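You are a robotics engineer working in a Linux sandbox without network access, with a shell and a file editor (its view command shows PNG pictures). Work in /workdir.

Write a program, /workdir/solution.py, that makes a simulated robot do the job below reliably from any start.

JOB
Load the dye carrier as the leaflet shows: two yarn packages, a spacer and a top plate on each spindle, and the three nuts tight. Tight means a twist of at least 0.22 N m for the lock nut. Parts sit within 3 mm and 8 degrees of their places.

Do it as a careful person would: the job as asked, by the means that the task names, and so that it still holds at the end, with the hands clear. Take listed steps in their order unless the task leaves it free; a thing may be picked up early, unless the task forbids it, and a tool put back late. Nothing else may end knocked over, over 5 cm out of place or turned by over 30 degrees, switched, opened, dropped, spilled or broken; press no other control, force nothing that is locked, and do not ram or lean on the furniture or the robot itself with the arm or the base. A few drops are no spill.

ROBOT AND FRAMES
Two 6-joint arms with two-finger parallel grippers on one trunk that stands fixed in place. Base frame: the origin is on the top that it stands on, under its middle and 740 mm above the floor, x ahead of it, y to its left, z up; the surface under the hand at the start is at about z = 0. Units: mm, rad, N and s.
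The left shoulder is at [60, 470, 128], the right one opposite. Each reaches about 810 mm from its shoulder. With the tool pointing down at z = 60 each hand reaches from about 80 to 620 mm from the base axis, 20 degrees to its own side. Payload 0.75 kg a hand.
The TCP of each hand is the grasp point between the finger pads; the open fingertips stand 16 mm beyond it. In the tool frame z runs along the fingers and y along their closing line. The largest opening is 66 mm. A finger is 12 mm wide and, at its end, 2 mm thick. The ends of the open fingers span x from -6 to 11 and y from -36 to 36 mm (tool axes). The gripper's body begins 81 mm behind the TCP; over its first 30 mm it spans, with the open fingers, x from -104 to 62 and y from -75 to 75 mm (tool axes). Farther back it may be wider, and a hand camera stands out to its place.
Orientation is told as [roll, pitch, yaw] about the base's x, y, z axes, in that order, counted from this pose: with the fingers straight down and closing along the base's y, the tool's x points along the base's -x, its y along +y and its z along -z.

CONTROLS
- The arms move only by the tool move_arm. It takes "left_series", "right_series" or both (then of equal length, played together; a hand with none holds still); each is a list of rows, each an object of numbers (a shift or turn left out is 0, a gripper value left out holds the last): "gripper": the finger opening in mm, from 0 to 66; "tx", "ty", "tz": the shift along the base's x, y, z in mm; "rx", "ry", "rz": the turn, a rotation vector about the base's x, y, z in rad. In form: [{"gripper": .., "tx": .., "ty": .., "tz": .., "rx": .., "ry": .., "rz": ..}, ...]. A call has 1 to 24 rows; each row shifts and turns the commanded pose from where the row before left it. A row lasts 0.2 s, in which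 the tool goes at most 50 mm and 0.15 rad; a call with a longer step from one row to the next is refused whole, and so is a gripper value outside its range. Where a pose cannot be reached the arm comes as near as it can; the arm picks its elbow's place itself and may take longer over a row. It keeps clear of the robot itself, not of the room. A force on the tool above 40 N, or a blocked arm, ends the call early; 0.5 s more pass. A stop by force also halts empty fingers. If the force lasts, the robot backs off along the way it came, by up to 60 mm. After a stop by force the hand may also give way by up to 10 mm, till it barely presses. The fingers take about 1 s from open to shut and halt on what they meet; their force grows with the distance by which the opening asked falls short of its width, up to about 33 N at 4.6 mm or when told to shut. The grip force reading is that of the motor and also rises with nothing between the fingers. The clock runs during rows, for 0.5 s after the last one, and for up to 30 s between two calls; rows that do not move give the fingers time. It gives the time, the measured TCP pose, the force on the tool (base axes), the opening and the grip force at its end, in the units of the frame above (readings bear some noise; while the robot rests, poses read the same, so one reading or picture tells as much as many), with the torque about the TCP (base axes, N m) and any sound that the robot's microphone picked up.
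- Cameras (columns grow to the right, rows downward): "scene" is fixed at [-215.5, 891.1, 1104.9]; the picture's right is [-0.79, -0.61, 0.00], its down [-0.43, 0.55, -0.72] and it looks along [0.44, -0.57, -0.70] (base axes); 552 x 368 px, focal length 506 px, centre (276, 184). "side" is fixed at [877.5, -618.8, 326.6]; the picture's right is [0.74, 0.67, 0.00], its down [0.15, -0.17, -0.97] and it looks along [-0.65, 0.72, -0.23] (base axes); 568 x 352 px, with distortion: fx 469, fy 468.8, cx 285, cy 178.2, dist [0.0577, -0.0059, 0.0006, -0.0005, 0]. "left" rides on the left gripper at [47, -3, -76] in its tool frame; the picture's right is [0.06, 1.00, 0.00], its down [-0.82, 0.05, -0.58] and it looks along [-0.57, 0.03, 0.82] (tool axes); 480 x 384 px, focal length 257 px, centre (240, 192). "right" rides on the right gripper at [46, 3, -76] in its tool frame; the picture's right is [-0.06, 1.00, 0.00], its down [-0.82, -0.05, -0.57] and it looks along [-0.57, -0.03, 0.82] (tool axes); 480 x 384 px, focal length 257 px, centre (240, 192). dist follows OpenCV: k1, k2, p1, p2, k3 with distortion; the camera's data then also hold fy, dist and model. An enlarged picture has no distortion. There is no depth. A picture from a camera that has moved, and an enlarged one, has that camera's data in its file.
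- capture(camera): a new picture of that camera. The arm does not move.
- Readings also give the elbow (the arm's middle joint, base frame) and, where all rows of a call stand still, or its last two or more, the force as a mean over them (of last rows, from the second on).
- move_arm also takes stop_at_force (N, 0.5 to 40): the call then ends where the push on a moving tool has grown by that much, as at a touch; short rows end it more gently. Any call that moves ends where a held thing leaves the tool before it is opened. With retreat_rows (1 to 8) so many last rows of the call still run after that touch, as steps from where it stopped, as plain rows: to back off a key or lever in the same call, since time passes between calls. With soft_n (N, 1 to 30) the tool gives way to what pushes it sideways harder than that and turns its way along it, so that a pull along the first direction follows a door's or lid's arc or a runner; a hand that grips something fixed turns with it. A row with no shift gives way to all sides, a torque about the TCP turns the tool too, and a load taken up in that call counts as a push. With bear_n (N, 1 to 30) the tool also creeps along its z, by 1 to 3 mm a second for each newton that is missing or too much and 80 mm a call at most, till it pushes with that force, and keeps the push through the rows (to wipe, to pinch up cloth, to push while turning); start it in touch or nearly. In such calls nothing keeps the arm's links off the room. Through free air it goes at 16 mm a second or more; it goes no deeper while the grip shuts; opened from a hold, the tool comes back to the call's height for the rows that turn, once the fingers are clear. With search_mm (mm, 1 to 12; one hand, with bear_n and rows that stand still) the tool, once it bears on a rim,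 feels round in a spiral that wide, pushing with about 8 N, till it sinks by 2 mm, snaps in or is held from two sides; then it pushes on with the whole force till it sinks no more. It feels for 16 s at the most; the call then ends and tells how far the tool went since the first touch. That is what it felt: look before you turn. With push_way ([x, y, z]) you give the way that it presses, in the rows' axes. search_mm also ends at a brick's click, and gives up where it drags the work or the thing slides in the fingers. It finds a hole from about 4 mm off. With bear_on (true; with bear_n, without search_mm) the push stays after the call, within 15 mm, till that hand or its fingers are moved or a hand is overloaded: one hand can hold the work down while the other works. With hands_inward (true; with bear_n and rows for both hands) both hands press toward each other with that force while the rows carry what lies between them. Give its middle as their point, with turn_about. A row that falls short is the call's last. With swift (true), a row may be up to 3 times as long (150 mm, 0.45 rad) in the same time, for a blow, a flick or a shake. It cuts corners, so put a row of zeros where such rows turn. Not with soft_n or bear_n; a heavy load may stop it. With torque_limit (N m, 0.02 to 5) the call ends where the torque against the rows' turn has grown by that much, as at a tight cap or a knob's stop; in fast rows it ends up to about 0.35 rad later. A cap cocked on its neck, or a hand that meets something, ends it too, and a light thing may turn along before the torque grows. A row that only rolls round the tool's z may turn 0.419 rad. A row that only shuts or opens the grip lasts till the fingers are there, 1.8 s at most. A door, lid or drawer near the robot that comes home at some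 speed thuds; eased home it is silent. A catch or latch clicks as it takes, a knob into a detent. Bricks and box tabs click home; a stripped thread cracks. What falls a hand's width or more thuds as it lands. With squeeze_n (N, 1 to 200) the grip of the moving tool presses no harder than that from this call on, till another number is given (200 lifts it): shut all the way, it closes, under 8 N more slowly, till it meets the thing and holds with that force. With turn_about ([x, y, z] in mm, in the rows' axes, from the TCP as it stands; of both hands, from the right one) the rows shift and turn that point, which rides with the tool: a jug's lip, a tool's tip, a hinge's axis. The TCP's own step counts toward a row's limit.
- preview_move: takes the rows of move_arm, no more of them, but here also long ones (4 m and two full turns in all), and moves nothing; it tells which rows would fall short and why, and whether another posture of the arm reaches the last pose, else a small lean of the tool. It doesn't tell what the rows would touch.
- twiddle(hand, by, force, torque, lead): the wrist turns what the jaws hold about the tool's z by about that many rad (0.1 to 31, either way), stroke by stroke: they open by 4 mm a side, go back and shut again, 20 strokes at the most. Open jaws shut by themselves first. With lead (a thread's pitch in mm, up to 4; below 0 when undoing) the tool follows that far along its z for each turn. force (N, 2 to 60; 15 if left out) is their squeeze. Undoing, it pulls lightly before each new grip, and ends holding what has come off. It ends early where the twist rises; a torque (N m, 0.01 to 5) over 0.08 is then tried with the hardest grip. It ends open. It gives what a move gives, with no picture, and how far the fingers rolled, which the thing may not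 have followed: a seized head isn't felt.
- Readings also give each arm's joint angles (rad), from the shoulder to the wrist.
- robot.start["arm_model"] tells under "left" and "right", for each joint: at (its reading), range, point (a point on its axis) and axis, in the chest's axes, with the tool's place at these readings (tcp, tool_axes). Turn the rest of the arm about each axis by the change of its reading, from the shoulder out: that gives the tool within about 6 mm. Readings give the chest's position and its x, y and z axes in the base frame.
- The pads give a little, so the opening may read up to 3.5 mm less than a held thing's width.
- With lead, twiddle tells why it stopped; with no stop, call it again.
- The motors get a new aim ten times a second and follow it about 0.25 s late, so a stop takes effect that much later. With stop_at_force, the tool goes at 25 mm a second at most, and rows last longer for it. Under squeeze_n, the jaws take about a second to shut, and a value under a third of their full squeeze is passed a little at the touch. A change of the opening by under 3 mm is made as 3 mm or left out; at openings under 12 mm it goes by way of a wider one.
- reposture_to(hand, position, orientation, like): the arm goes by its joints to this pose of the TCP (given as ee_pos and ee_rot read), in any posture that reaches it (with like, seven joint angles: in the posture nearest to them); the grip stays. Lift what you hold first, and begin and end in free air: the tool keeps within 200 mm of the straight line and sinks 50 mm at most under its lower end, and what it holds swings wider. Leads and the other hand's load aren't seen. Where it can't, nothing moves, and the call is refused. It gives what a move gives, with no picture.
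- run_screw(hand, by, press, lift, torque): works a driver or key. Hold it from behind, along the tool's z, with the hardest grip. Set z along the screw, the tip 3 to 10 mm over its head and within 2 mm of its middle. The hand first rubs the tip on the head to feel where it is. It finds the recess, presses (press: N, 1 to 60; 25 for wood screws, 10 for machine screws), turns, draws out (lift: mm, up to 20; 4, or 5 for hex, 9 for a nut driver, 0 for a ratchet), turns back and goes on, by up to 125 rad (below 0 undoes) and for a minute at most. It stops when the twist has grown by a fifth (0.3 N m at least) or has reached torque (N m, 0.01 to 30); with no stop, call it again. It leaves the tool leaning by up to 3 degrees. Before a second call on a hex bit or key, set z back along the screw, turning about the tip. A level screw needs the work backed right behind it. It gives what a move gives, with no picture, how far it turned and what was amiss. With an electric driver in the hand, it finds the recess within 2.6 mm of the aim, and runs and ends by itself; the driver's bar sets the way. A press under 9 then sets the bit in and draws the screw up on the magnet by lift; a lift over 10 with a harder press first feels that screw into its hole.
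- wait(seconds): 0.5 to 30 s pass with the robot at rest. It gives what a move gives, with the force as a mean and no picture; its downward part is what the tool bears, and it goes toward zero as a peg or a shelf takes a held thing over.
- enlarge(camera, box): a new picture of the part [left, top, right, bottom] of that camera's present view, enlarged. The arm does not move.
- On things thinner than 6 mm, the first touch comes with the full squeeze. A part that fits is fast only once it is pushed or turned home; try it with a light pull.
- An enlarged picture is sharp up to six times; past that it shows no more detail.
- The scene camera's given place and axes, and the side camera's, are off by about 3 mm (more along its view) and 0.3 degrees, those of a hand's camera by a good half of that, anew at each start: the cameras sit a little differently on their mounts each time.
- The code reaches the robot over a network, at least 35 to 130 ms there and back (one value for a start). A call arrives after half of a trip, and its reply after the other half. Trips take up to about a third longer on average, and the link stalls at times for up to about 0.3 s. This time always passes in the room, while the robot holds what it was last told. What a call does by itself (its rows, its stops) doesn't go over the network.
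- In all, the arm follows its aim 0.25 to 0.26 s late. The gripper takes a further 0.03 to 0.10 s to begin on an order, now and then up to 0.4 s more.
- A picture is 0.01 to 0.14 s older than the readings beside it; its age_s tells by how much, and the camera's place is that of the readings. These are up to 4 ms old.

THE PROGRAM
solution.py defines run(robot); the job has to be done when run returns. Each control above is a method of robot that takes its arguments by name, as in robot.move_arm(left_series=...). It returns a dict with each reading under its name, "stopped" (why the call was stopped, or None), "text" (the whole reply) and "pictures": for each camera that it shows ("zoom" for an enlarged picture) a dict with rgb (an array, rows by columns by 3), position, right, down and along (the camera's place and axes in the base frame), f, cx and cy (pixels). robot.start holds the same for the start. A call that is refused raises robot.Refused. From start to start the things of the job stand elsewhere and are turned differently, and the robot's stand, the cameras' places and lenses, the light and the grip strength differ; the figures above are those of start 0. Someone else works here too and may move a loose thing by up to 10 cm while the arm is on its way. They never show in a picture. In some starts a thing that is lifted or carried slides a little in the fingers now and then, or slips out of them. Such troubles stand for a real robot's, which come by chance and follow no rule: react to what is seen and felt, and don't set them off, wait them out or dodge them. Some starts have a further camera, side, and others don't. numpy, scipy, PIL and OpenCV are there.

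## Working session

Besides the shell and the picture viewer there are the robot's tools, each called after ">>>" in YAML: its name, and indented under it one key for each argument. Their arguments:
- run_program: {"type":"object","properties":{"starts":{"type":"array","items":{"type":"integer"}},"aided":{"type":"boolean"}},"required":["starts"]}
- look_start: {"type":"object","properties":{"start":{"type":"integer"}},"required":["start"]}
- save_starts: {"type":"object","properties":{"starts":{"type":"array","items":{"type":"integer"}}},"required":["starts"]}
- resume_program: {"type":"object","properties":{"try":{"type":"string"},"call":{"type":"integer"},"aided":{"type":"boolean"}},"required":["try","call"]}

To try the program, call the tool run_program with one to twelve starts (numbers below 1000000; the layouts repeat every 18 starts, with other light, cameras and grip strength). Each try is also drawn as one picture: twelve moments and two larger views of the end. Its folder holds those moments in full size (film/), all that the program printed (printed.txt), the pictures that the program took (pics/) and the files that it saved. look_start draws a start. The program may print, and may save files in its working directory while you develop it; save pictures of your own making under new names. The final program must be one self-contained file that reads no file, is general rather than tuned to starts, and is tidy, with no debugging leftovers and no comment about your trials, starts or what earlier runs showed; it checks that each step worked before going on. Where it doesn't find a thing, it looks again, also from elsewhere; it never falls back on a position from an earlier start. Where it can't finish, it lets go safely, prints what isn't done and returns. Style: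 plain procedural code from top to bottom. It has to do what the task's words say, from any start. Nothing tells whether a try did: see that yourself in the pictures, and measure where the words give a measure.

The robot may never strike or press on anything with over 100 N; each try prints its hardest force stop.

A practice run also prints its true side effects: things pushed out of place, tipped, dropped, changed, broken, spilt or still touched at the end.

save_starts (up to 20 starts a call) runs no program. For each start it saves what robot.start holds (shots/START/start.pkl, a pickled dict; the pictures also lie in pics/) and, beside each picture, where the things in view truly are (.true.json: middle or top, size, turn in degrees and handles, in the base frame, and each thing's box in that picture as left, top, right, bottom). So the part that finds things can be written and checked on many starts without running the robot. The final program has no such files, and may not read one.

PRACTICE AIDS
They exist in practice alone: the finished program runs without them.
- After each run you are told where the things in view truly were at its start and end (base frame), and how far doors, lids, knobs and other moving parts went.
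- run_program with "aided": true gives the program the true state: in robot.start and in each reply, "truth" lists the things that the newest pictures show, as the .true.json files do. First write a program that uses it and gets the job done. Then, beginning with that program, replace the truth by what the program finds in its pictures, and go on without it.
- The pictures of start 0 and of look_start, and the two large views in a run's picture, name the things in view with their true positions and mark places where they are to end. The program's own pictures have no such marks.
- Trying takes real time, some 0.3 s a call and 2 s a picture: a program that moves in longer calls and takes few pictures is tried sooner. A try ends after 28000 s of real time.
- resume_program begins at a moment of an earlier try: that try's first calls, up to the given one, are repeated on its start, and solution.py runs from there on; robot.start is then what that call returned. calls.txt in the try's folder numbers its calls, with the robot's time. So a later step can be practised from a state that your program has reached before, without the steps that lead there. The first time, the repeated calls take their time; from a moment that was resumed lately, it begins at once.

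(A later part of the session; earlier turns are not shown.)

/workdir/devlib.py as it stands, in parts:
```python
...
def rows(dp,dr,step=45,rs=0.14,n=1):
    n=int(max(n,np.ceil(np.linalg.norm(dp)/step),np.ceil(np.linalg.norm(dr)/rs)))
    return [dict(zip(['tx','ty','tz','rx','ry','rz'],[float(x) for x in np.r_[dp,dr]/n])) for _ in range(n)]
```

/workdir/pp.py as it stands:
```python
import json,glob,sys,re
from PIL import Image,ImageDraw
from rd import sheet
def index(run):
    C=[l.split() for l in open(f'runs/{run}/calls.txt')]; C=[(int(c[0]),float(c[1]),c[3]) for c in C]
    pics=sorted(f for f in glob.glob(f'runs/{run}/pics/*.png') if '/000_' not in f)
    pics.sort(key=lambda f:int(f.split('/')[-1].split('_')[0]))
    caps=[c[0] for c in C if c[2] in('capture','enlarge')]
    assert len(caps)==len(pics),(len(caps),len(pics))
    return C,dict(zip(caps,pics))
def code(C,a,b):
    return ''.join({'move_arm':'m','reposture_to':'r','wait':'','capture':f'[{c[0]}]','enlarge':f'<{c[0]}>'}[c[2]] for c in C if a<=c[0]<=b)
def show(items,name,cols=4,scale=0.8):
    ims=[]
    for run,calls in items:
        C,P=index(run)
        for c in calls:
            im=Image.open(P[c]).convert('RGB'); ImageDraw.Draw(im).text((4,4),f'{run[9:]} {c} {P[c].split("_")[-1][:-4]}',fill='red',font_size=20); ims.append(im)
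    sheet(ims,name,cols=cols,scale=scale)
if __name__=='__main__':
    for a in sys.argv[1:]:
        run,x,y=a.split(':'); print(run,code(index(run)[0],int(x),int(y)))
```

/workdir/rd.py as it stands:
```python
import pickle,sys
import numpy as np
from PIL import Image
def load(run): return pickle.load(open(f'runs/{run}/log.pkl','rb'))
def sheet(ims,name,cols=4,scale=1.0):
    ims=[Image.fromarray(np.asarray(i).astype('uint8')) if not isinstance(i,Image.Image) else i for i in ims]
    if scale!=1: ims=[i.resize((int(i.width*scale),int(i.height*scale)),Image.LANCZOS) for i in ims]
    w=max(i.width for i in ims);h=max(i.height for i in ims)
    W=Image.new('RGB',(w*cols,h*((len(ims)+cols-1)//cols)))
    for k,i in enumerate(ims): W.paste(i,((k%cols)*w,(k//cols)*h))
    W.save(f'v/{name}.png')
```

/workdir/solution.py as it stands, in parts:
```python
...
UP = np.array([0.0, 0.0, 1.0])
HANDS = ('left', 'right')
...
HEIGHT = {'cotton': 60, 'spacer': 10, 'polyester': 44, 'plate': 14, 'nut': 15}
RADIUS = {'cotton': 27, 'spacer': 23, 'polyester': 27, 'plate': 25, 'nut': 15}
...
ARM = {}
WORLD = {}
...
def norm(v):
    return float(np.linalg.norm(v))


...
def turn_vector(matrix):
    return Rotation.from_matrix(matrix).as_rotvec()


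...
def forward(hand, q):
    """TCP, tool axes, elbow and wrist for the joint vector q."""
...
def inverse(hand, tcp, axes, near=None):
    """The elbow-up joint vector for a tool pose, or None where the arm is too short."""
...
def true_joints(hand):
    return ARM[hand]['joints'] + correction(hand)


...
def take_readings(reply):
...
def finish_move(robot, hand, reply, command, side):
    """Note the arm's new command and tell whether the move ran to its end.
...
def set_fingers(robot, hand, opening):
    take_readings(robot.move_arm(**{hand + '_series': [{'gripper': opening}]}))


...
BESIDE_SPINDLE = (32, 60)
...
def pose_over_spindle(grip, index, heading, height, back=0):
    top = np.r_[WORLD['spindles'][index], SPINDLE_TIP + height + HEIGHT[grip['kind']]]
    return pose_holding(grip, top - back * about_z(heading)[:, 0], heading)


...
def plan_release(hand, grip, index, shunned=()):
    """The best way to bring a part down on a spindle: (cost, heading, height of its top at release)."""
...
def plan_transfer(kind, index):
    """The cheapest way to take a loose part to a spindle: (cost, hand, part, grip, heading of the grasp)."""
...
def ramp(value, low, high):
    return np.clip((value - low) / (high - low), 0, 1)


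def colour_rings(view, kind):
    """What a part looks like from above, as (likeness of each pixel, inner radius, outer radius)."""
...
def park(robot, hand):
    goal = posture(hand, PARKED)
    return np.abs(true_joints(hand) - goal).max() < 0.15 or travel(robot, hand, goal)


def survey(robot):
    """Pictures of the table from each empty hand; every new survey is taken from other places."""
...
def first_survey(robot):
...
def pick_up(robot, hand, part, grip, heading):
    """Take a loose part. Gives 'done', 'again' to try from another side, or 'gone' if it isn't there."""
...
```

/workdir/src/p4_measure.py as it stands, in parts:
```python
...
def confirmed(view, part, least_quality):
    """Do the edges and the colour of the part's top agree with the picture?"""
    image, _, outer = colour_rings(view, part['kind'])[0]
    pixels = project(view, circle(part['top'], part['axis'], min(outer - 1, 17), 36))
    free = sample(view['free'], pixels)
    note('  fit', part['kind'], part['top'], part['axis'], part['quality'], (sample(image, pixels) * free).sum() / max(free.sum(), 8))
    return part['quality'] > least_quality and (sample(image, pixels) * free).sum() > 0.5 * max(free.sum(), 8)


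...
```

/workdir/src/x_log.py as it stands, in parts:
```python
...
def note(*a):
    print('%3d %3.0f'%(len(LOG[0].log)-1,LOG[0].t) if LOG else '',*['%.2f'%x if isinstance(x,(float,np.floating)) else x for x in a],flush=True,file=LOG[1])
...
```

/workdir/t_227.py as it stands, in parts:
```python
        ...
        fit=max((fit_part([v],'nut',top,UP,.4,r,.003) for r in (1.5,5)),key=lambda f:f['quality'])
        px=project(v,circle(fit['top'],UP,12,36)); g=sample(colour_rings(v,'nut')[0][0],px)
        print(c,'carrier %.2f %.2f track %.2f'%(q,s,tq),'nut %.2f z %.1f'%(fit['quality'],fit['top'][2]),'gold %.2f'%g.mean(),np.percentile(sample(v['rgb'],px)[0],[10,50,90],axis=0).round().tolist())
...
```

View /workdir/v/s227b.png

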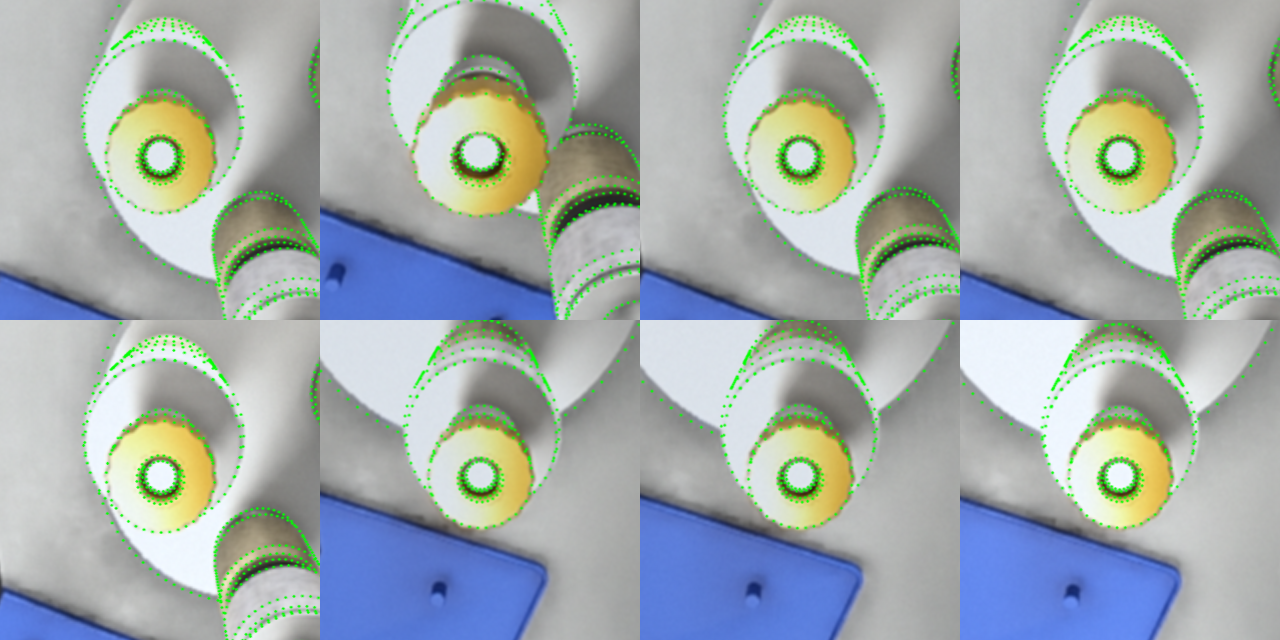

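```bash
cd /workdir; export PYTHONPATH=$PYTHONPATH:/workdir; python3 - <<'E'
from pp import *
show([('028_start10006',[516,519,567,570,158,163]),('027_start4008',[508,512,520,532,171,176]),('026_start118',[100,103,108,477,480,497]),('027_start6007',[164,167,172]),('026_start227',[543]),('027_start5011',[74,77])],'sa',cols=6,scale=0.66)
show([('027_start5011',[201,206,266,271]),('027_start3003',[327,330,333,557,574,577,615,618,666,674,686,690,695,698,703,747,789,795,801,807])],'sb',cols=6,scale=0.66)
E
```

```text
(no output)
```

View /workdir/v/sa.png

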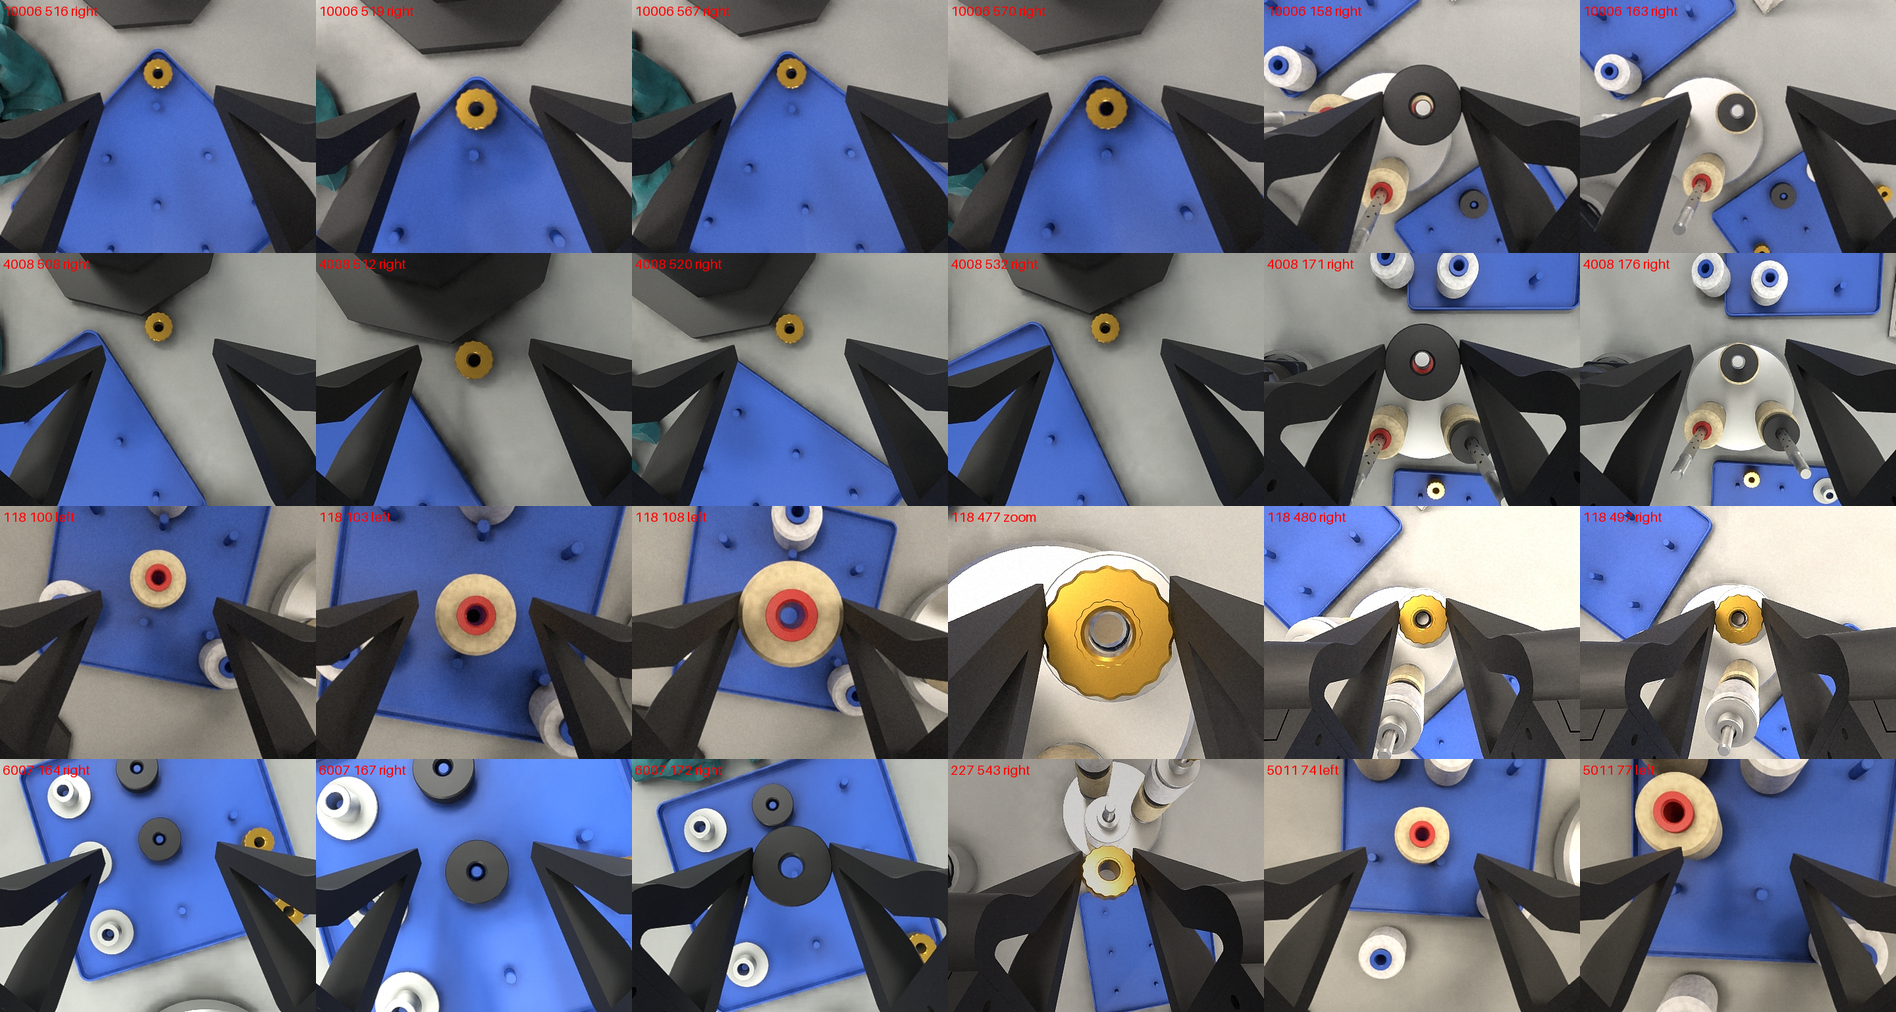

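View /workdir/v/sb.png

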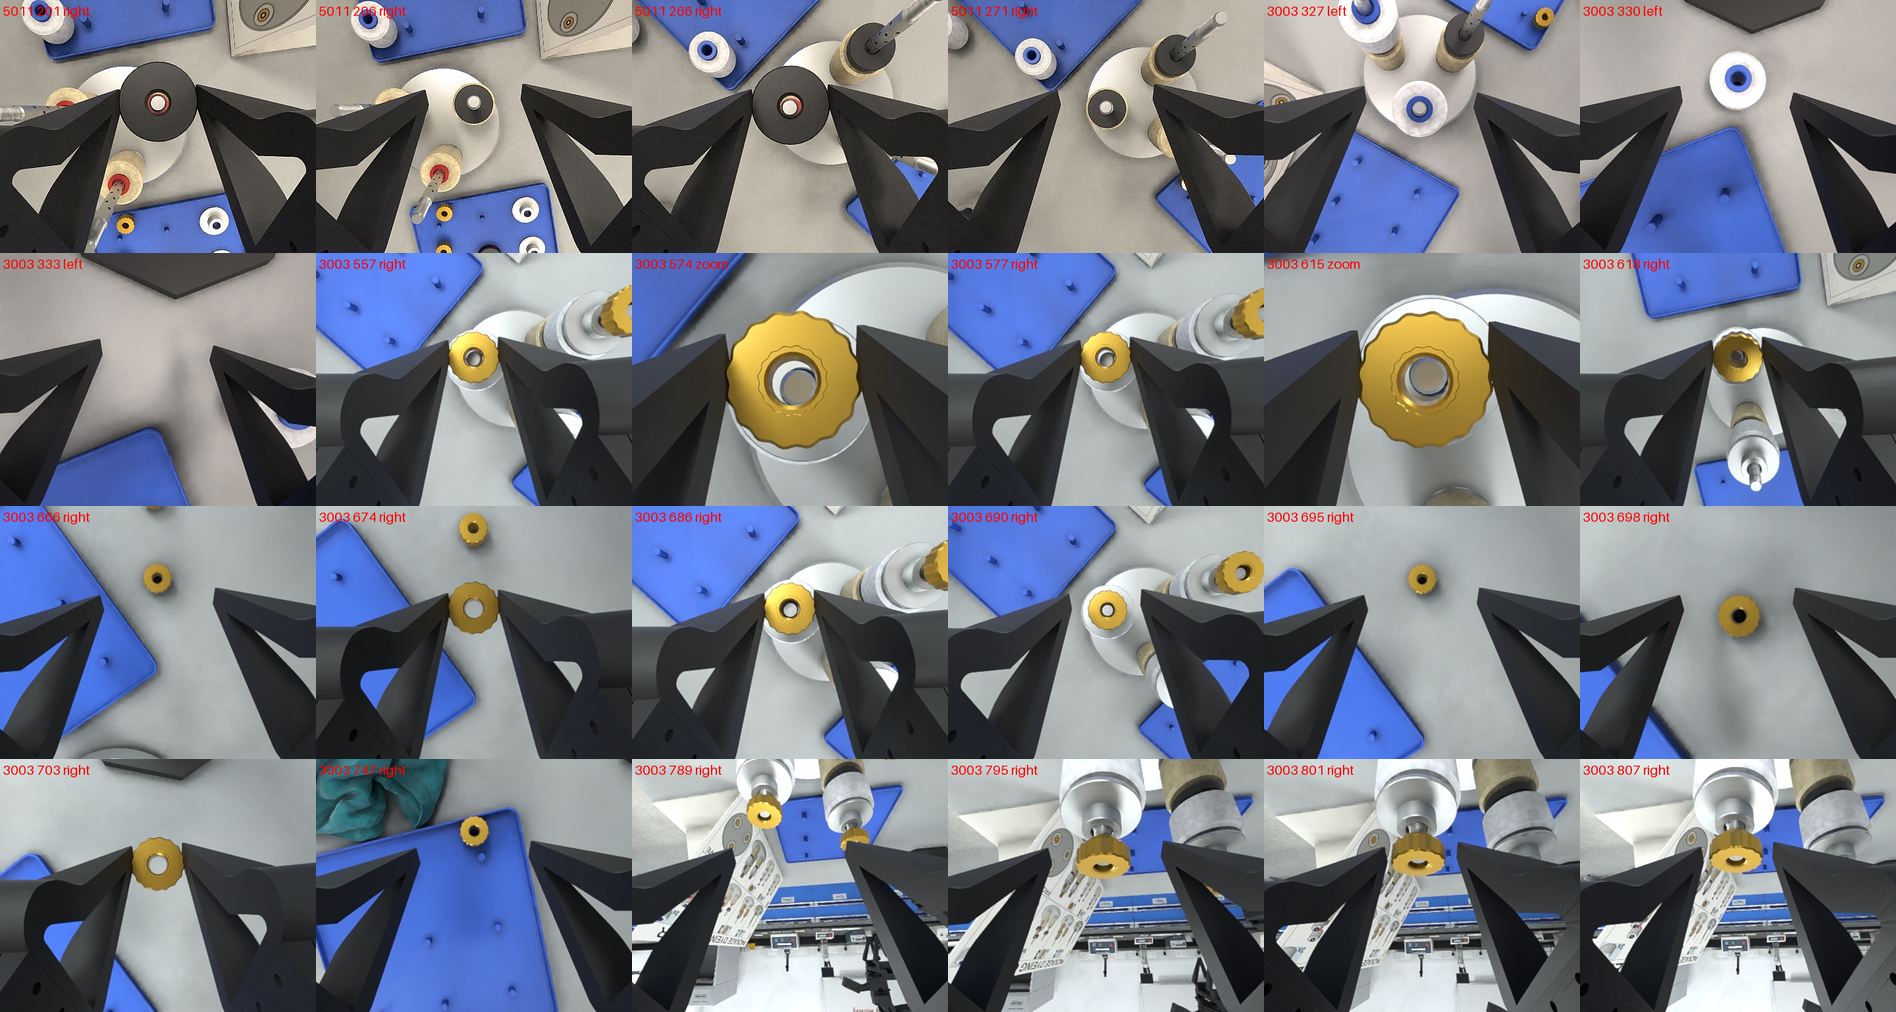

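```bash
cd /workdir; export PYTHONPATH=$PYTHONPATH:/workdir; for a in 026_start118:104,114 027_start6007:168,178 027_start3003:699,708 028_start10006:519,527; do r=${a%:*}; echo $r; sed -n "${a#*:}p" runs/$r/calls.txt | tr '\n' ';'; echo; done; python3 pp.py 026_start118:108:175 027_start6007:172:235 027_start3003:703:760; python3 - <<'E'
import pp,json
for run,cs in (('026_start118',range(95,170)),('027_start6007',range(160,232)),('027_start3003',range(660,760))):
    C,P=pp.index(run)
    print(run,[(c,P[c].split('_')[-1][0],[round(x) for x in json.load(open(P[c].replace('.png','.json')))['position']]) for c in cs if c in P])
E
```

```text
026_start118
104 158.6 s move_arm;105 160.4 s move_arm;106 162.4 s move_arm;107 163.5 s wait;108 163.6 s capture;109 165.7 s reposture_to;110 166.6 s reposture_to;111 168.4 s move_arm;112 170.8 s reposture_to;113 172.2 s reposture_to;114 173.3 s wait;
027_start6007
168 245.1 s move_arm;169 246.6 s move_arm;170 248.6 s move_arm;171 249.6 s wait;172 249.7 s capture;173 252.1 s reposture_to;174 252.9 s reposture_to;175 254.6 s move_arm;176 256.7 s reposture_to;177 257.7 s wait;178 257.8 s capture;
027_start3003
699 1021.5 s move_arm;700 1023.1 s move_arm;701 1025.1 s move_arm;702 1026.2 s wait;703 1026.3 s capture;704 1028.9 s reposture_to;705 1029.8 s reposture_to;706 1031.6 s move_arm;707 1034.3 s reposture_to;708 1035.4 s wait;
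028_start10006
519 744.8 s capture;520 747.0 s move_arm;521 748.0 s move_arm;522 749.9 s move_arm;523 750.7 s reposture_to;524 752.1 s move_arm;525 753.1 s move_arm;526 754.1 s move_arm;527 755.6 s reposture_to;
026_start118 [108]rrmrr[115]r[118]r[121]r[124]r[127]r[130]rr[134]r[137]r[140]r[143]r[146]r[149]r[152]m[155]mmm[160]rr[164]m<167>m<170>m[173]mm
027_start6007 [172]rrmr[178]r[181]r[184]r[187]r[190]r[193]rr[197]r[200]r[203]r[206]r[209]r[212]rr[216]m[219]mmm[224]rr[228]m<231>m<234>m
027_start3003 [703]rrmr[709]r[712]r[715]r[718]r[721]r[724]rr[728]r[731]r[734]r[737]r[740]r[743]rr[747]m[750]mmm[755]r[758]m
026_start118 [(97, 'l', [304, 102, 300]), (100, 'l', [294, 300, 223]), (103, 'l', [328, 306, 170]), (108, 'l', [328, 303, 228]), (115, 'r', [218, -338, 345]), (118, 'r', [326, -291, 374]), (121, 'r', [399, -409, 376]), (124, 'r', [337, -96, 406]), (127, 'r', [191, -176, 407]), (130, 'r', [340, -316, 348]), (134, 'l', [214, 351, 350]), (137, 'l', [321, 307, 382]), (140, 'l', [389, 426, 385]), (143, 'l', [340, 116, 408]), (146, 'l', [192, 187, 402]), (149, 'l', [335, 324, 341]), (152, 'l', [292, 303, 221]), (155, 'l', [326, 308, 172]), (160, 'l', [326, 306, 229]), (164, 'l', [269, 48, 348]), (167, 'z', [306, 2, 323])]
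027_start6007 [(164, 'r', [341, -156, 196]), (167, 'r', [334, -194, 138]), (172, 'r', [335, -192, 200]), (178, 'r', [219, -346, 344]), (181, 'r', [332, -297, 370]), (184, 'r', [401, -415, 372]), (187, 'r', [343, -101, 404]), (190, 'r', [195, -182, 406]), (193, 'r', [342, -320, 347]), (197, 'l', [222, 341, 346]), (200, 'l', [330, 297, 381]), (203, 'l', [400, 417, 381]), (206, 'l', [341, 102, 413]), (209, 'l', [196, 179, 410]), (212, 'l', [343, 317, 351]), (216, 'r', [344, -238, 195]), (219, 'r', [337, -274, 138]), (224, 'r', [337, -271, 201]), (228, 'r', [281, 43, 335]), (231, 'z', [322, 104, 303])]
027_start3003 [(662, 'l', [295, 334, 353]), (666, 'r', [246, -201, 201]), (669, 'r', [229, -235, 139]), (674, 'r', [229, -232, 201]), (677, 'r', [362, -18, 319]), (680, 'z', [408, 25, 295]), (683, 'z', [407, 27, 299]), (686, 'r', [407, 27, 277]), (690, 'r', [407, 26, 303]), (695, 'r', [201, -275, 200]), (698, 'r', [181, -309, 140]), (703, 'r', [181, -305, 201]), (709, 'r', [180, -325, 351]), (712, 'r', [294, -283, 376]), (715, 'r', [360, -401, 381]), (718, 'r', [315, -93, 406]), (721, 'r', [167, -166, 403]), (724, 'r', [304, -308, 341]), (728, 'l', [183, 312, 345]), (731, 'l', [292, 266, 383]), (734, 'l', [365, 386, 382]), (737, 'l', [300, 72, 415]), (740, 'l', [155, 151, 412]), (743, 'l', [304, 289, 352]), (747, 'r', [336, -343, 204]), (750, 'r', [330, -380, 146]), (755, 'r', [329, -379, 208]), (758, 'r', [353, -117, 335])]
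```

```bash
cd /workdir; export PYTHONPATH=$PYTHONPATH:/workdir; python3 - <<'E'
from pp import *
show([('026_start118',[100,108,137,152]),('027_start6007',[164,172,181,184]),('027_start3003',[647,631,712,715])],'sc',cols=4,scale=1)
E
```

```text
(no output)
```

View /workdir/v/sc.png

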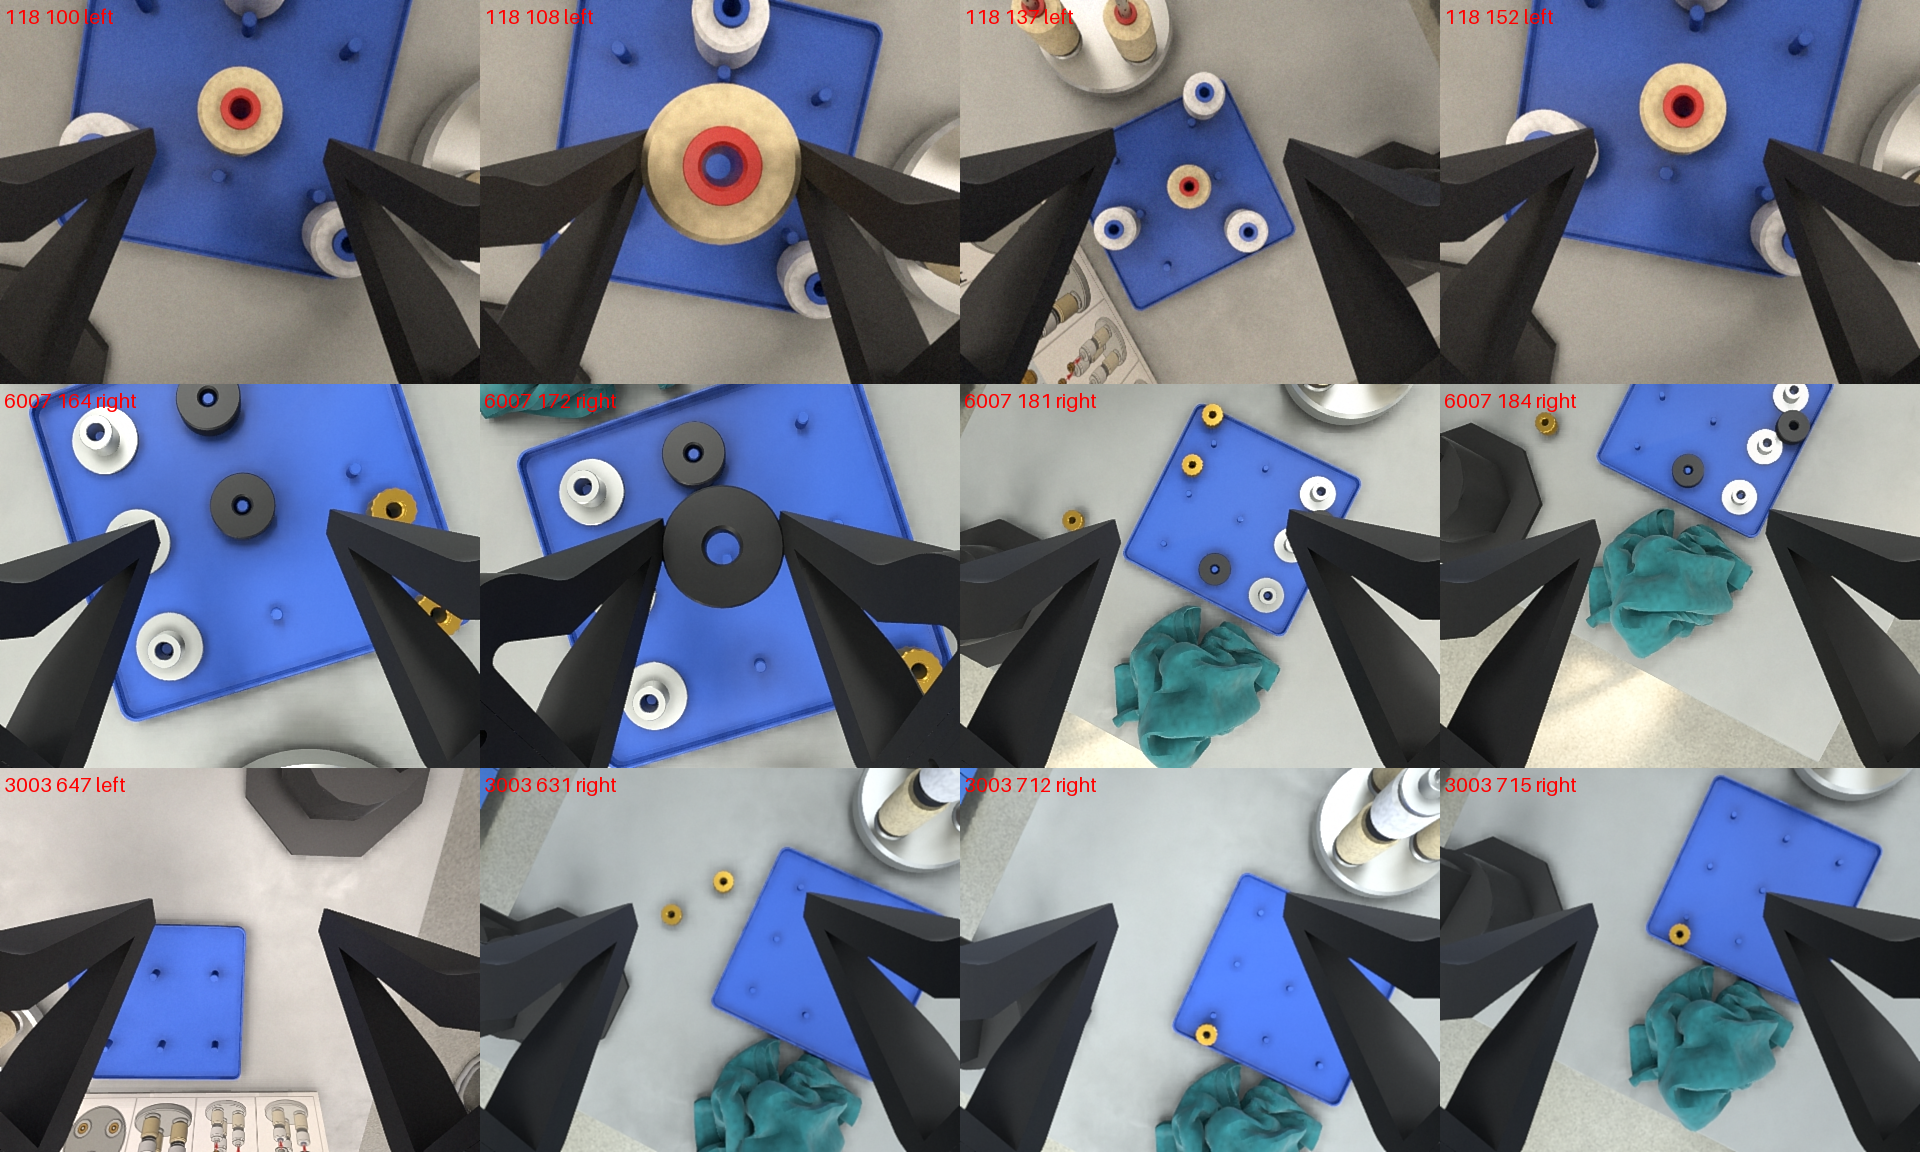

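```bash
cd /workdir; cp solution.py solution_12of12.py; cp -r src src_v6; python3 - <<'E'
def sub(f,a,b,n=1):
    p='src/'+f; s=open(p).read(); assert s.count(a)==n,(f,a,s.count(a)); open(p,'w').write(s.replace(a,b))
sub('p4_measure.py','''    """Do the edges and the colour of the part's top agree with the picture?"""
    image, _, outer = colour_rings(view, part['kind'])[0]
''','''    """Do the edges and the colour of the part's top agree with the picture? A nut's top may glare white."""
    image, _, outer = colour_rings(view, part['kind'])[0]
    if part['kind'] == 'nut':
        green = view['rgb'][..., 1]
        image = np.maximum(image, ramp(green / np.percentile(green, 99.9), 0.88, 0.94))
''')
E
cat > src/x_drop.py <<'E'


NAME={'cotton':'cotton','spacer':'spacer','polyester':'polyester','plate':'top plate','nut':'nut'}
def true_parts(robot,kind):
    T=robot.capture(camera='scene')['truth']
    return [t for t in T if NAME[kind] in t['name']]
def drop(robot,hand,index,rng):
    grip=ARM[hand]['held']; c,h,_=plan_release(hand,grip,index)
    goal=inverse(hand,*pose_over_spindle(grip,index,h,*BESIDE_SPINDLE)); a=ARM[hand]['command']; b=goal+a-true_joints(hand)
    n=max(9,int(np.abs(b-a).max()/0.3)+1); k=int(rng.integers(0,n//2+1)); rows=[]
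    Q=np.linspace(a,b,n+1)
    for i in range(min(k+3,n)):
        p,q=forward(hand,Q[i]),forward(hand,Q[i+1])
        rows.append(dict(zip(('tx','ty','tz','rx','ry','rz'),np.r_[q[0]-p[0],turn_vector(q[1]@p[1].T)].tolist())))
        if i==k: rows[-1]['gripper']=66
    at=forward(hand,Q[min(k+1,n)])[0]
    try: r=take_readings(robot.move_arm(**{hand+'_series':rows},swift=True)); finish_move(robot,hand,r,Q[len(rows)],np.zeros(6))
    except robot.Refused as e: note('refused',e)
    ARM[hand]['held']=None; set_fingers(robot,hand,66)
    return at
def do_job(robot):
    first_survey(robot)
    rng=np.random.default_rng(int(abs(WORLD['carrier'][0][0])*100))
    for kind in ('nut','plate','cotton','polyester'):
        for n in range(4):
            _,hand,part,grip,heading=plan_transfer(kind,n%3)
            if not hand: break
            park(robot,HANDS[hand=='left'])
            before=[t['centre'] for t in true_parts(robot,kind)] if n==0 else before
            if pick_up(robot,hand,part,grip,heading)!='done': continue
            at=drop(robot,hand,n%3,rng); park(robot,hand)
            T=true_parts(robot,kind)
            new=[t for t in T if all(norm(np.subtract(t['centre'],b))>1.5 for b in before)]; before=[t['centre'] for t in T]
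            print('DROP',kind,part['top'].round(),'at',at.round(),[(t['centre'],t['tilt']) for t in new])
            for t in new:
                if t['tilt']<10 and norm(np.subtract(t['centre'][:2],WORLD['carrier'][0][:2]))>110 and t['centre'][2]>0: WORLD['loose'].append({'kind':kind,'top':np.array(t['centre'])+HEIGHT[kind]/2*UP,'axis':UP,'shunned':[0,.5,1,1.5,2,2.5]})
                else: WORLD['clutter'].append((*t['centre'][:2],RADIUS[kind]+12,t['centre'][2]+30))
    survey(robot)
def report(): pass
E
./build.sh x_drop.py; export PYTHONPATH=$PYTHONPATH:/workdir OMP_NUM_THREADS=1 OPENBLAS_NUM_THREADS=1; sed -i "s/g=sample(colour_rings(v,'nut')\[0\]\[0\],px)/G=v['rgb'][...,1]; g=sample(np.maximum(colour_rings(v,'nut')[0][0],ramp(G\/np.percentile(G,99.9),.88,.94)),px); print(confirmed(v,fit,.2),end=' ')/" t_227.py; python3 t_227.py | cut -c1-75
```

```text
True 651 carrier 0.50 0.94 track 0.50 nut 0.55 z 184.3 gold 0.99 [[211.0, 1
True 654 carrier 0.48 0.86 track 0.48 nut 0.46 z 182.9 gold 1.00 [[192.0, 1
True 698 carrier 0.50 0.95 track 0.50 nut 0.54 z 184.6 gold 0.99 [[212.0, 1
True 782 carrier 0.50 0.95 track 0.50 nut 0.53 z 184.0 gold 0.99 [[212.0, 1
True 824 carrier 0.51 0.95 track 0.51 nut 0.55 z 183.7 gold 0.99 [[231.0, 1
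True 949 carrier 0.48 0.38 track 0.48 nut 0.53 z 184.4 gold 0.99 [[217.0, 1
True 1033 carrier 0.48 0.38 track 0.48 nut 0.54 z 184.8 gold 0.99 [[210.0, 
True 1075 carrier 0.50 0.38 track 0.50 nut 0.53 z 183.8 gold 0.99 [[230.0, 
```

>>> run_program:
  starts: [118,6007,3003,10006]
  aided: true

```text
start 118: the program ran to its end; ended at 449 s after 292 calls; force stops 0; side effects: none; picture: runs/029_start118/film.png
truly, at the start (base frame, mm): dye carrier middle [325.0, 45.0, 90.0], turned -90.0 degrees; cotton package middle [320.0, 293.0, 35.0], turned -152.0 degrees; spacer middle [335.0, -130.0, 10.0], turned -90.0 degrees; polyester package middle [275.0, 383.0, 27.0], turned -90.0 degrees; top plate middle [417.0, -130.0, 12.0], turned -90.0 degrees; cotton package middle [184.0, 351.0, 32.0], turned -57.0 degrees; spacer middle [335.0, -210.0, 10.0], turned -90.0 degrees; polyester package middle [428.0, 303.0, 27.0], turned 95.0 degrees; top plate middle [417.0, -210.0, 12.0], turned -90.0 degrees; cotton package middle [395.0, 217.0, 35.0], turned -90.0 degrees; spacer middle [335.0, -290.0, 10.0], turned -90.0 degrees; polyester package middle [247.0, 195.0, 28.0], turned 169.0 degrees; top plate middle [417.0, -290.0, 12.0], turned -90.0 degrees; lock nut middle [264.0, -243.0, 13.0], turned 52.0 degrees; lock nut middle [194.0, -212.0, 10.0], turned 118.0 degrees; lock nut middle [130.0, -337.0, 8.0], turned 173.0 degrees
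truly, at the end (base frame, mm): dye carrier middle [325.0, 45.0, 90.0], turned -90.0 degrees; cotton package middle [328.0, 262.0, 35.0], turned -113.0 degrees; spacer middle [334.0, -130.0, 10.0], turned -90.0 degrees; polyester package middle [300.0, 328.0, 27.0], turned -55.0 degrees; top plate middle [405.0, -98.0, 16.0], turned -81.0 degrees; cotton package middle [146.0, 305.0, 27.0], turned -64.0 degrees; spacer middle [334.0, -210.0, 10.0], turned -90.0 degrees; polyester package middle [425.0, 250.0, 27.0], turned 104.0 degrees; top plate middle [407.0, -194.0, 17.0], turned -90.0 degrees; cotton package middle [447.0, 138.0, 27.0], turned -166.0 degrees; spacer middle [334.0, -290.0, 10.0], turned -90.0 degrees; polyester package middle [254.0, 160.0, 27.0], turned 155.0 degrees; top plate middle [391.0, -137.0, 16.0], turned 180.0 degrees; lock nut middle [285.0, -213.0, 13.0], turned 52.0 degrees; lock nut middle [287.0, -127.0, 13.0], turned 98.0 degrees; lock nut middle [231.0, -132.0, 13.0], turned 97.0 degrees
DROP nut [ 132. -336.   16.] at [231. -96. 179.] [([286.0, -213.0, 13.0], 0), ([231.0, -132.0, 13.0], 0)]
DROP nut [ 194. -212.    7.] at [295. -95. 161.] [([288.0, -127.0, 13.0], 0)]
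DROP plate [ 423. -136.   17.] at [390. -67. 189.] [([406.0, -97.0, 16.0], 11)]
DROP plate [ 419. -296.   18.] at [ 374. -101.  176.] [([392.0, -136.0, 16.0], 10)]
DROP plate [ 420. -215.   17.] at [ 393. -170.  156.] [([407.0, -194.0, 17.0], 12)]
DROP cotton [407. 213.  66.] at [387. 169. 207.] [([447.0, 138.0, 27.0], 90)]
DROP cotton [188. 349.  61.] at [216. 303. 178.] [([146.0, 305.0, 27.0], 90)]
DROP cotton [331. 290.  66.] at [327. 277. 164.] [([322.0, 291.0, 35.0], 0)]
DROP cotton [334. 287.  66.] at [342. 261. 176.] [([331.0, 261.0, 35.0], 0)]
DROP polyester [440. 299.  50.] at [424. 259. 164.] [([272.0, 384.0, 27.0], 0), ([427.0, 285.0, 27.0], 0), ([243.0, 196.0, 28.0], 4)]
DROP polyester [285. 381.  49.] at [298. 298. 164.] [([300.0, 328.0, 27.0], 0)]
DROP polyester [254. 195.  50.] at [262. 155. 176.] [([254.0, 160.0, 27.0], 29)]
DROP polyester [439. 281.  50.] at [417. 225. 177.] [([425.0, 250.0, 27.0], 0)]
cpu 180

start 6007: the program ran to its end; ended at 433 s after 312 calls; force stops 0; side effects: none; picture: runs/029_start6007/film.png
truly, at the start (base frame, mm): dye carrier middle [366.0, 61.0, 90.0], turned -88.0 degrees; cotton package middle [336.0, 404.0, 36.0], turned 55.0 degrees; spacer middle [335.0, -130.0, 10.0], turned -90.0 degrees; polyester package middle [231.0, 399.0, 28.0], turned 175.0 degrees; top plate middle [417.0, -130.0, 12.0], turned -90.0 degrees; cotton package middle [127.0, 304.0, 30.0], turned -157.0 degrees; spacer middle [335.0, -210.0, 10.0], turned -90.0 degrees; polyester package middle [356.0, 302.0, 27.0], turned -64.0 degrees; top plate middle [417.0, -210.0, 12.0], turned -90.0 degrees; cotton package middle [395.0, 217.0, 35.0], turned -90.0 degrees; spacer middle [335.0, -290.0, 10.0],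 turned -90.0 degrees; polyester package middle [240.0, 219.0, 27.0], turned -177.0 degrees; top plate middle [417.0, -290.0, 12.0], turned -90.0 degrees; lock nut middle [235.0, -99.0, 13.0], turned -29.0 degrees; lock nut middle [241.0, -174.0, 13.0], turned -22.0 degrees; lock nut middle [119.0, -321.0, 8.0], turned 89.0 degrees
truly, at the end (base frame, mm): dye carrier middle [366.0, 61.0, 90.0], turned -88.0 degrees; cotton package middle [307.0, 354.0, 32.0], turned -31.0 degrees; spacer middle [335.0, -131.0, 10.0], turned -90.0 degrees; polyester package middle [270.0, 486.0, 22.0], turned 89.0 degrees; top plate middle [431.0, -76.0, 15.0], turned 170.0 degrees; cotton package middle [239.0, 96.0, 27.0], turned -82.0 degrees; spacer middle [334.0, -211.0, 10.0], turned -90.0 degrees; polyester package middle [384.0, 255.0, 27.0], turned -24.0 degrees; top plate middle [418.0, -211.0, 12.0], turned -91.0 degrees; cotton package middle [469.0, 139.0, 30.0], turned -109.0 degrees; spacer middle [334.0, -291.0, 10.0], turned -90.0 degrees; polyester package middle [282.0, 146.0, 27.0], turned -153.0 degrees; top plate middle [402.0, -240.0, 19.0], turned -61.0 degrees; lock nut middle [246.0, -99.0, 15.0], turned 10.0 degrees; lock nut middle [294.0, -98.0, 17.0], turned 81.0 degrees; lock nut middle [152.0, -125.0, 8.0], turned -96.0 degrees
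DROP nut [ 240. -172.   20.] at [329. -64. 162.] [([295.0, -96.0, 17.0], 45)]
DROP nut [ 118. -317.   16.] at [ 227. -113.  151.] [([152.0, -125.0, 8.0], 180)]
DROP nut [235. -96.  19.] at [242. -83. 146.] [([246.0, -98.0, 15.0], 21)]
DROP plate [ 417. -127.   17.] at [ 416. -115.  139.] [([417.0, -132.0, 12.0], 0)]
DROP plate [ 417. -209.   17.] at [ 419. -179.  138.] []
DROP plate [ 417. -289.   18.] at [ 404. -193.  161.] [([403.0, -238.0, 19.0], 19)]
DROP plate [ 419. -130.   17.] at [414. -81. 169.] [([431.0, -76.0, 15.0], 19), ([418.0, -211.0, 12.0], 0), ([402.0, -240.0, 19.0], 18)]
DROP cotton [394. 219.  66.] at [399. 192. 186.] [([469.0, 139.0, 30.0], 180)]
DROP cotton [333. 404.  66.] at [344. 382. 171.] [([305.0, 355.0, 32.0], 90)]
DROP cotton [126. 304.  60.] at [244. 130. 219.] [([246.0, 122.0, 30.0], 0)]
DROP cotton [246. 123.  60.] at [329. 106. 228.] [([239.0, 102.0, 27.0], 90)]
DROP polyester [238. 221.  50.] at [309. 163. 175.] [([282.0, 146.0, 27.0], 90)]
DROP polyester [354. 304.  50.] at [349. 261. 159.] [([368.0, 277.0, 27.0], 0)]
DROP polyester [230. 400.  50.] at [310. 339. 176.] [([270.0, 486.0, 22.0], 180)]
DROP polyester [366. 278.  50.] at [377. 230. 158.] [([384.0, 255.0, 27.0], 0)]
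cpu 156

start 3003: the program ran to its end; ended at 290 s after 192 calls; force stops 0; side effects: pc cotton2 is still touched; picture: runs/029_start3003/film.png
truly, at the start (base frame, mm): dye carrier middle [422.0, -15.0, 90.0], turned -92.0 degrees; cotton package middle [445.0, 333.0, 35.0], turned -90.0 degrees; spacer middle [407.0, -186.0, 10.0], turned -89.0 degrees; polyester package middle [213.0, 390.0, 22.0], turned -136.0 degrees; top plate middle [489.0, -184.0, 12.0], turned -89.0 degrees; cotton package middle [283.0, 245.0, 35.0], turned -37.0 degrees; spacer middle [408.0, -266.0, 10.0], turned -89.0 degrees; polyester package middle [445.0, 250.0, 27.0], turned -90.0 degrees; top plate middle [490.0, -264.0, 12.0], turned -89.0 degrees; cotton package middle [445.0, 167.0, 35.0], turned -90.0 degrees; spacer middle [410.0, -346.0, 10.0], turned -89.0 degrees; polyester package middle [369.0, 169.0, 27.0], turned -176.0 degrees; top plate middle [492.0, -344.0, 12.0], turned -89.0 degrees; lock nut middle [294.0, -191.0, 13.0], turned -27.0 degrees; lock nut middle [242.0, -282.0, 8.0], turned 2.0 degrees; lock nut middle [174.0, -306.0, 8.0], turned 96.0 degrees
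truly, at the end (base frame, mm): dye carrier middle [422.0, -15.0, 90.0], turned -92.0 degrees; cotton package middle [527.0, 309.0, 35.0], turned -33.0 degrees; spacer middle [406.0, -187.0, 10.0], turned -89.0 degrees; polyester package middle [213.0, 390.0, 22.0], turned -136.0 degrees; top plate middle [488.0, -186.0, 12.0], turned -87.0 degrees; cotton package middle [295.0, 233.0, 35.0], turned -33.0 degrees; spacer middle [407.0, -267.0, 10.0], turned -89.0 degrees; polyester package middle [444.0, 250.0, 27.0], turned -90.0 degrees; top plate middle [455.0, -132.0, 15.0], turned -61.0 degrees; cotton package middle [446.0, 165.0, 100.0], turned -90.0 degrees; spacer middle [408.0, -347.0, 10.0], turned -89.0 degrees; polyester package middle [369.0, 170.0, 27.0], turned -176.0 degrees; top plate middle [489.0, -347.0, 12.0], turned -94.0 degrees; lock nut middle [295.0, -188.0, 13.0], turned -21.0 degrees; lock nut middle [323.0, -212.0, 20.0], turned 20.0 degrees; lock nut middle [206.0, -112.0, 8.0], turned -149.0 degrees
DROP nut [ 254. -276.   13.] at [ 359. -178.  156.] [([324.0, -211.0, 20.0], 90)]
DROP nut [ 186. -301.   14.] at [ 287. -163.  160.] [([206.0, -112.0, 8.0], 180)]
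DROP nut [ 305. -185.   18.] at [ 311. -189.  138.] [([296.0, -193.0, 13.0], 0)]
DROP nut [ 307. -187.   17.] at [ 317. -180.  139.] [([296.0, -187.0, 13.0], 0)]
DROP plate [ 499. -175.   16.] at [ 490. -180.  146.] []
DROP plate [ 502. -256.   17.] at [ 442. -127.  201.] [([455.0, -131.0, 15.0], 20)]
DROP cotton [443. 343.  66.] at [481. 210. 191.] [([527.0, 309.0, 35.0], 118)]
DROP cotton [285. 252.  66.] at [311. 214. 187.] [([296.0, 232.0, 35.0], 0)]
AttributeError: 'NoneType' object has no attribute 'cos'

The above exception was the direct cause of the following exception:

Traceback (most recent call last):
  File "solution.py", line 1709, in run
    try: real_run(robot)
         ~~~~~~~~^^^^^^^
  File "solution.py", line 1636, in run
    do_job(robot)
    ~~~~~~^^^^^^^
  File "solution.py", line 1674, in do_job
    at=drop(robot,hand,n%3,rng); park(robot,hand)
  File "solution.py", line 1652, in drop
    goal=inverse(hand,*pose_over_spindle(grip,index,h,*BESIDE_SPINDLE)); a=ARM[hand]['command']; b=goal+a-true_joints(hand)
                       ~~~~~~~~~~~~~~~~~^^^^^^^^^^^^^^^^^^^^^^^^^^^^^^
  File "solution.py", line 424, in pose_over_spindle
    return pose_holding(grip, top - back * about_z(heading)[:, 0], heading)
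                                           ~~~~~~~^^^^^^^^^
  File "solution.py", line 69, in about_z
    c, s = np.cos(a), np.sin(a)
           ~~~~~~^^^
TypeError: loop of ufunc does not support argument 0 of type NoneType which has no callable cos method
cpu 138

start 10006: the program ran to its end; ended at 421 s after 295 calls; force stops 0; side effects: none; picture: runs/029_start10006/film.png
truly, at the start (base frame, mm): dye carrier middle [246.0, -9.0, 90.0], turned -93.0 degrees; cotton package middle [345.0, 333.0, 35.0], turned -90.0 degrees; spacer middle [283.0, -179.0, 10.0], turned -92.0 degrees; polyester package middle [219.0, 407.0, 22.0], turned -63.0 degrees; top plate middle [365.0, -182.0, 12.0], turned -92.0 degrees; cotton package middle [90.0, 222.0, 30.0], turned 146.0 degrees; spacer middle [280.0, -259.0, 10.0], turned -92.0 degrees; polyester package middle [379.0, 254.0, 27.0], turned 180.0 degrees; top plate middle [362.0, -262.0, 12.0], turned -92.0 degrees; cotton package middle [345.0, 167.0, 35.0], turned -90.0 degrees; spacer middle [233.0, -345.0, 10.0], turned -90.0 degrees; polyester package middle [193.0, 147.0, 28.0], turned 137.0 degrees; top plate middle [358.0, -342.0, 12.0], turned -92.0 degrees; lock nut middle [428.0, -285.0, 8.0], turned 107.0 degrees; lock nut middle [191.0, -237.0, 13.0], turned 30.0 degrees; lock nut middle [169.0, -356.0, 13.0], turned 131.0 degrees
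truly, at the end (base frame, mm): dye carrier middle [245.0, -9.0, 90.0], turned -94.0 degrees; cotton package middle [364.0, 304.0, 38.0], turned -111.0 degrees; spacer middle [283.0, -179.0, 10.0], turned -92.0 degrees; polyester package middle [306.0, 299.0, 27.0], turned -17.0 degrees; top plate middle [365.0, -182.0, 12.0], turned -92.0 degrees; cotton package middle [164.0, 85.0, 27.0], turned 150.0 degrees; spacer middle [280.0, -259.0, 10.0], turned -92.0 degrees; polyester package middle [383.0, 231.0, 27.0], turned -169.0 degrees; top plate middle [330.0, -146.0, 17.0], turned 145.0 degrees; cotton package middle [343.0, 169.0, 35.0], turned -87.0 degrees; spacer middle [233.0, -345.0, 10.0], turned -90.0 degrees; polyester package middle [194.0, 176.0, 32.0], turned 167.0 degrees; top plate middle [358.0, -342.0, 12.0], turned -95.0 degrees; lock nut middle [390.0, -197.0, 14.0], turned -30.0 degrees; lock nut middle [220.0, -149.0, 13.0], turned 111.0 degrees; lock nut middle [253.0, -198.0, 14.0], turned 86.0 degrees
DROP nut [ 193. -235.   20.] at [ 244. -134.  169.] [([220.0, -149.0, 13.0], 2)]
DROP nut [ 170. -354.   22.] at [ 239. -169.  170.] [([247.0, -210.0, 13.0], 0)]
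DROP nut [ 430. -282.   15.] at [ 356. -200.  170.] [([390.0, -197.0, 14.0], 12)]
DROP nut [ 249. -207.   20.] at [ 266. -177.  138.] [([253.0, -198.0, 14.0], 13)]
DROP plate [ 360. -339.   18.] at [ 362. -304.  142.] []
DROP plate [ 363. -259.   18.] at [ 328. -152.  170.] [([330.0, -146.0, 17.0], 12)]
DROP cotton [341. 336.  66.] at [364. 276. 192.] [([357.0, 301.0, 38.0], 23)]
DROP cotton [ 88. 223.  60.] at [140. 164. 207.] [([127.0, 184.0, 30.0], 0)]
DROP cotton [343. 172.  66.] at [337. 143. 167.] []
DROP cotton [125. 185.  60.] at [205. 104. 197.] [([166.0, 86.0, 27.0], 90)]
DROP polyester [215. 409.  45.] at [312. 246. 172.] [([305.0, 298.0, 27.0], 0)]
DROP polyester [191. 151.  50.] at [198. 124. 192.] [([194.0, 176.0, 32.0], 90)]
DROP polyester [378. 251.  50.] at [364. 182. 157.] [([383.0, 231.0, 27.0], 0)]
DROP polyester [302. 302.  50.] at [304. 277. 149.] []
cpu 159
```

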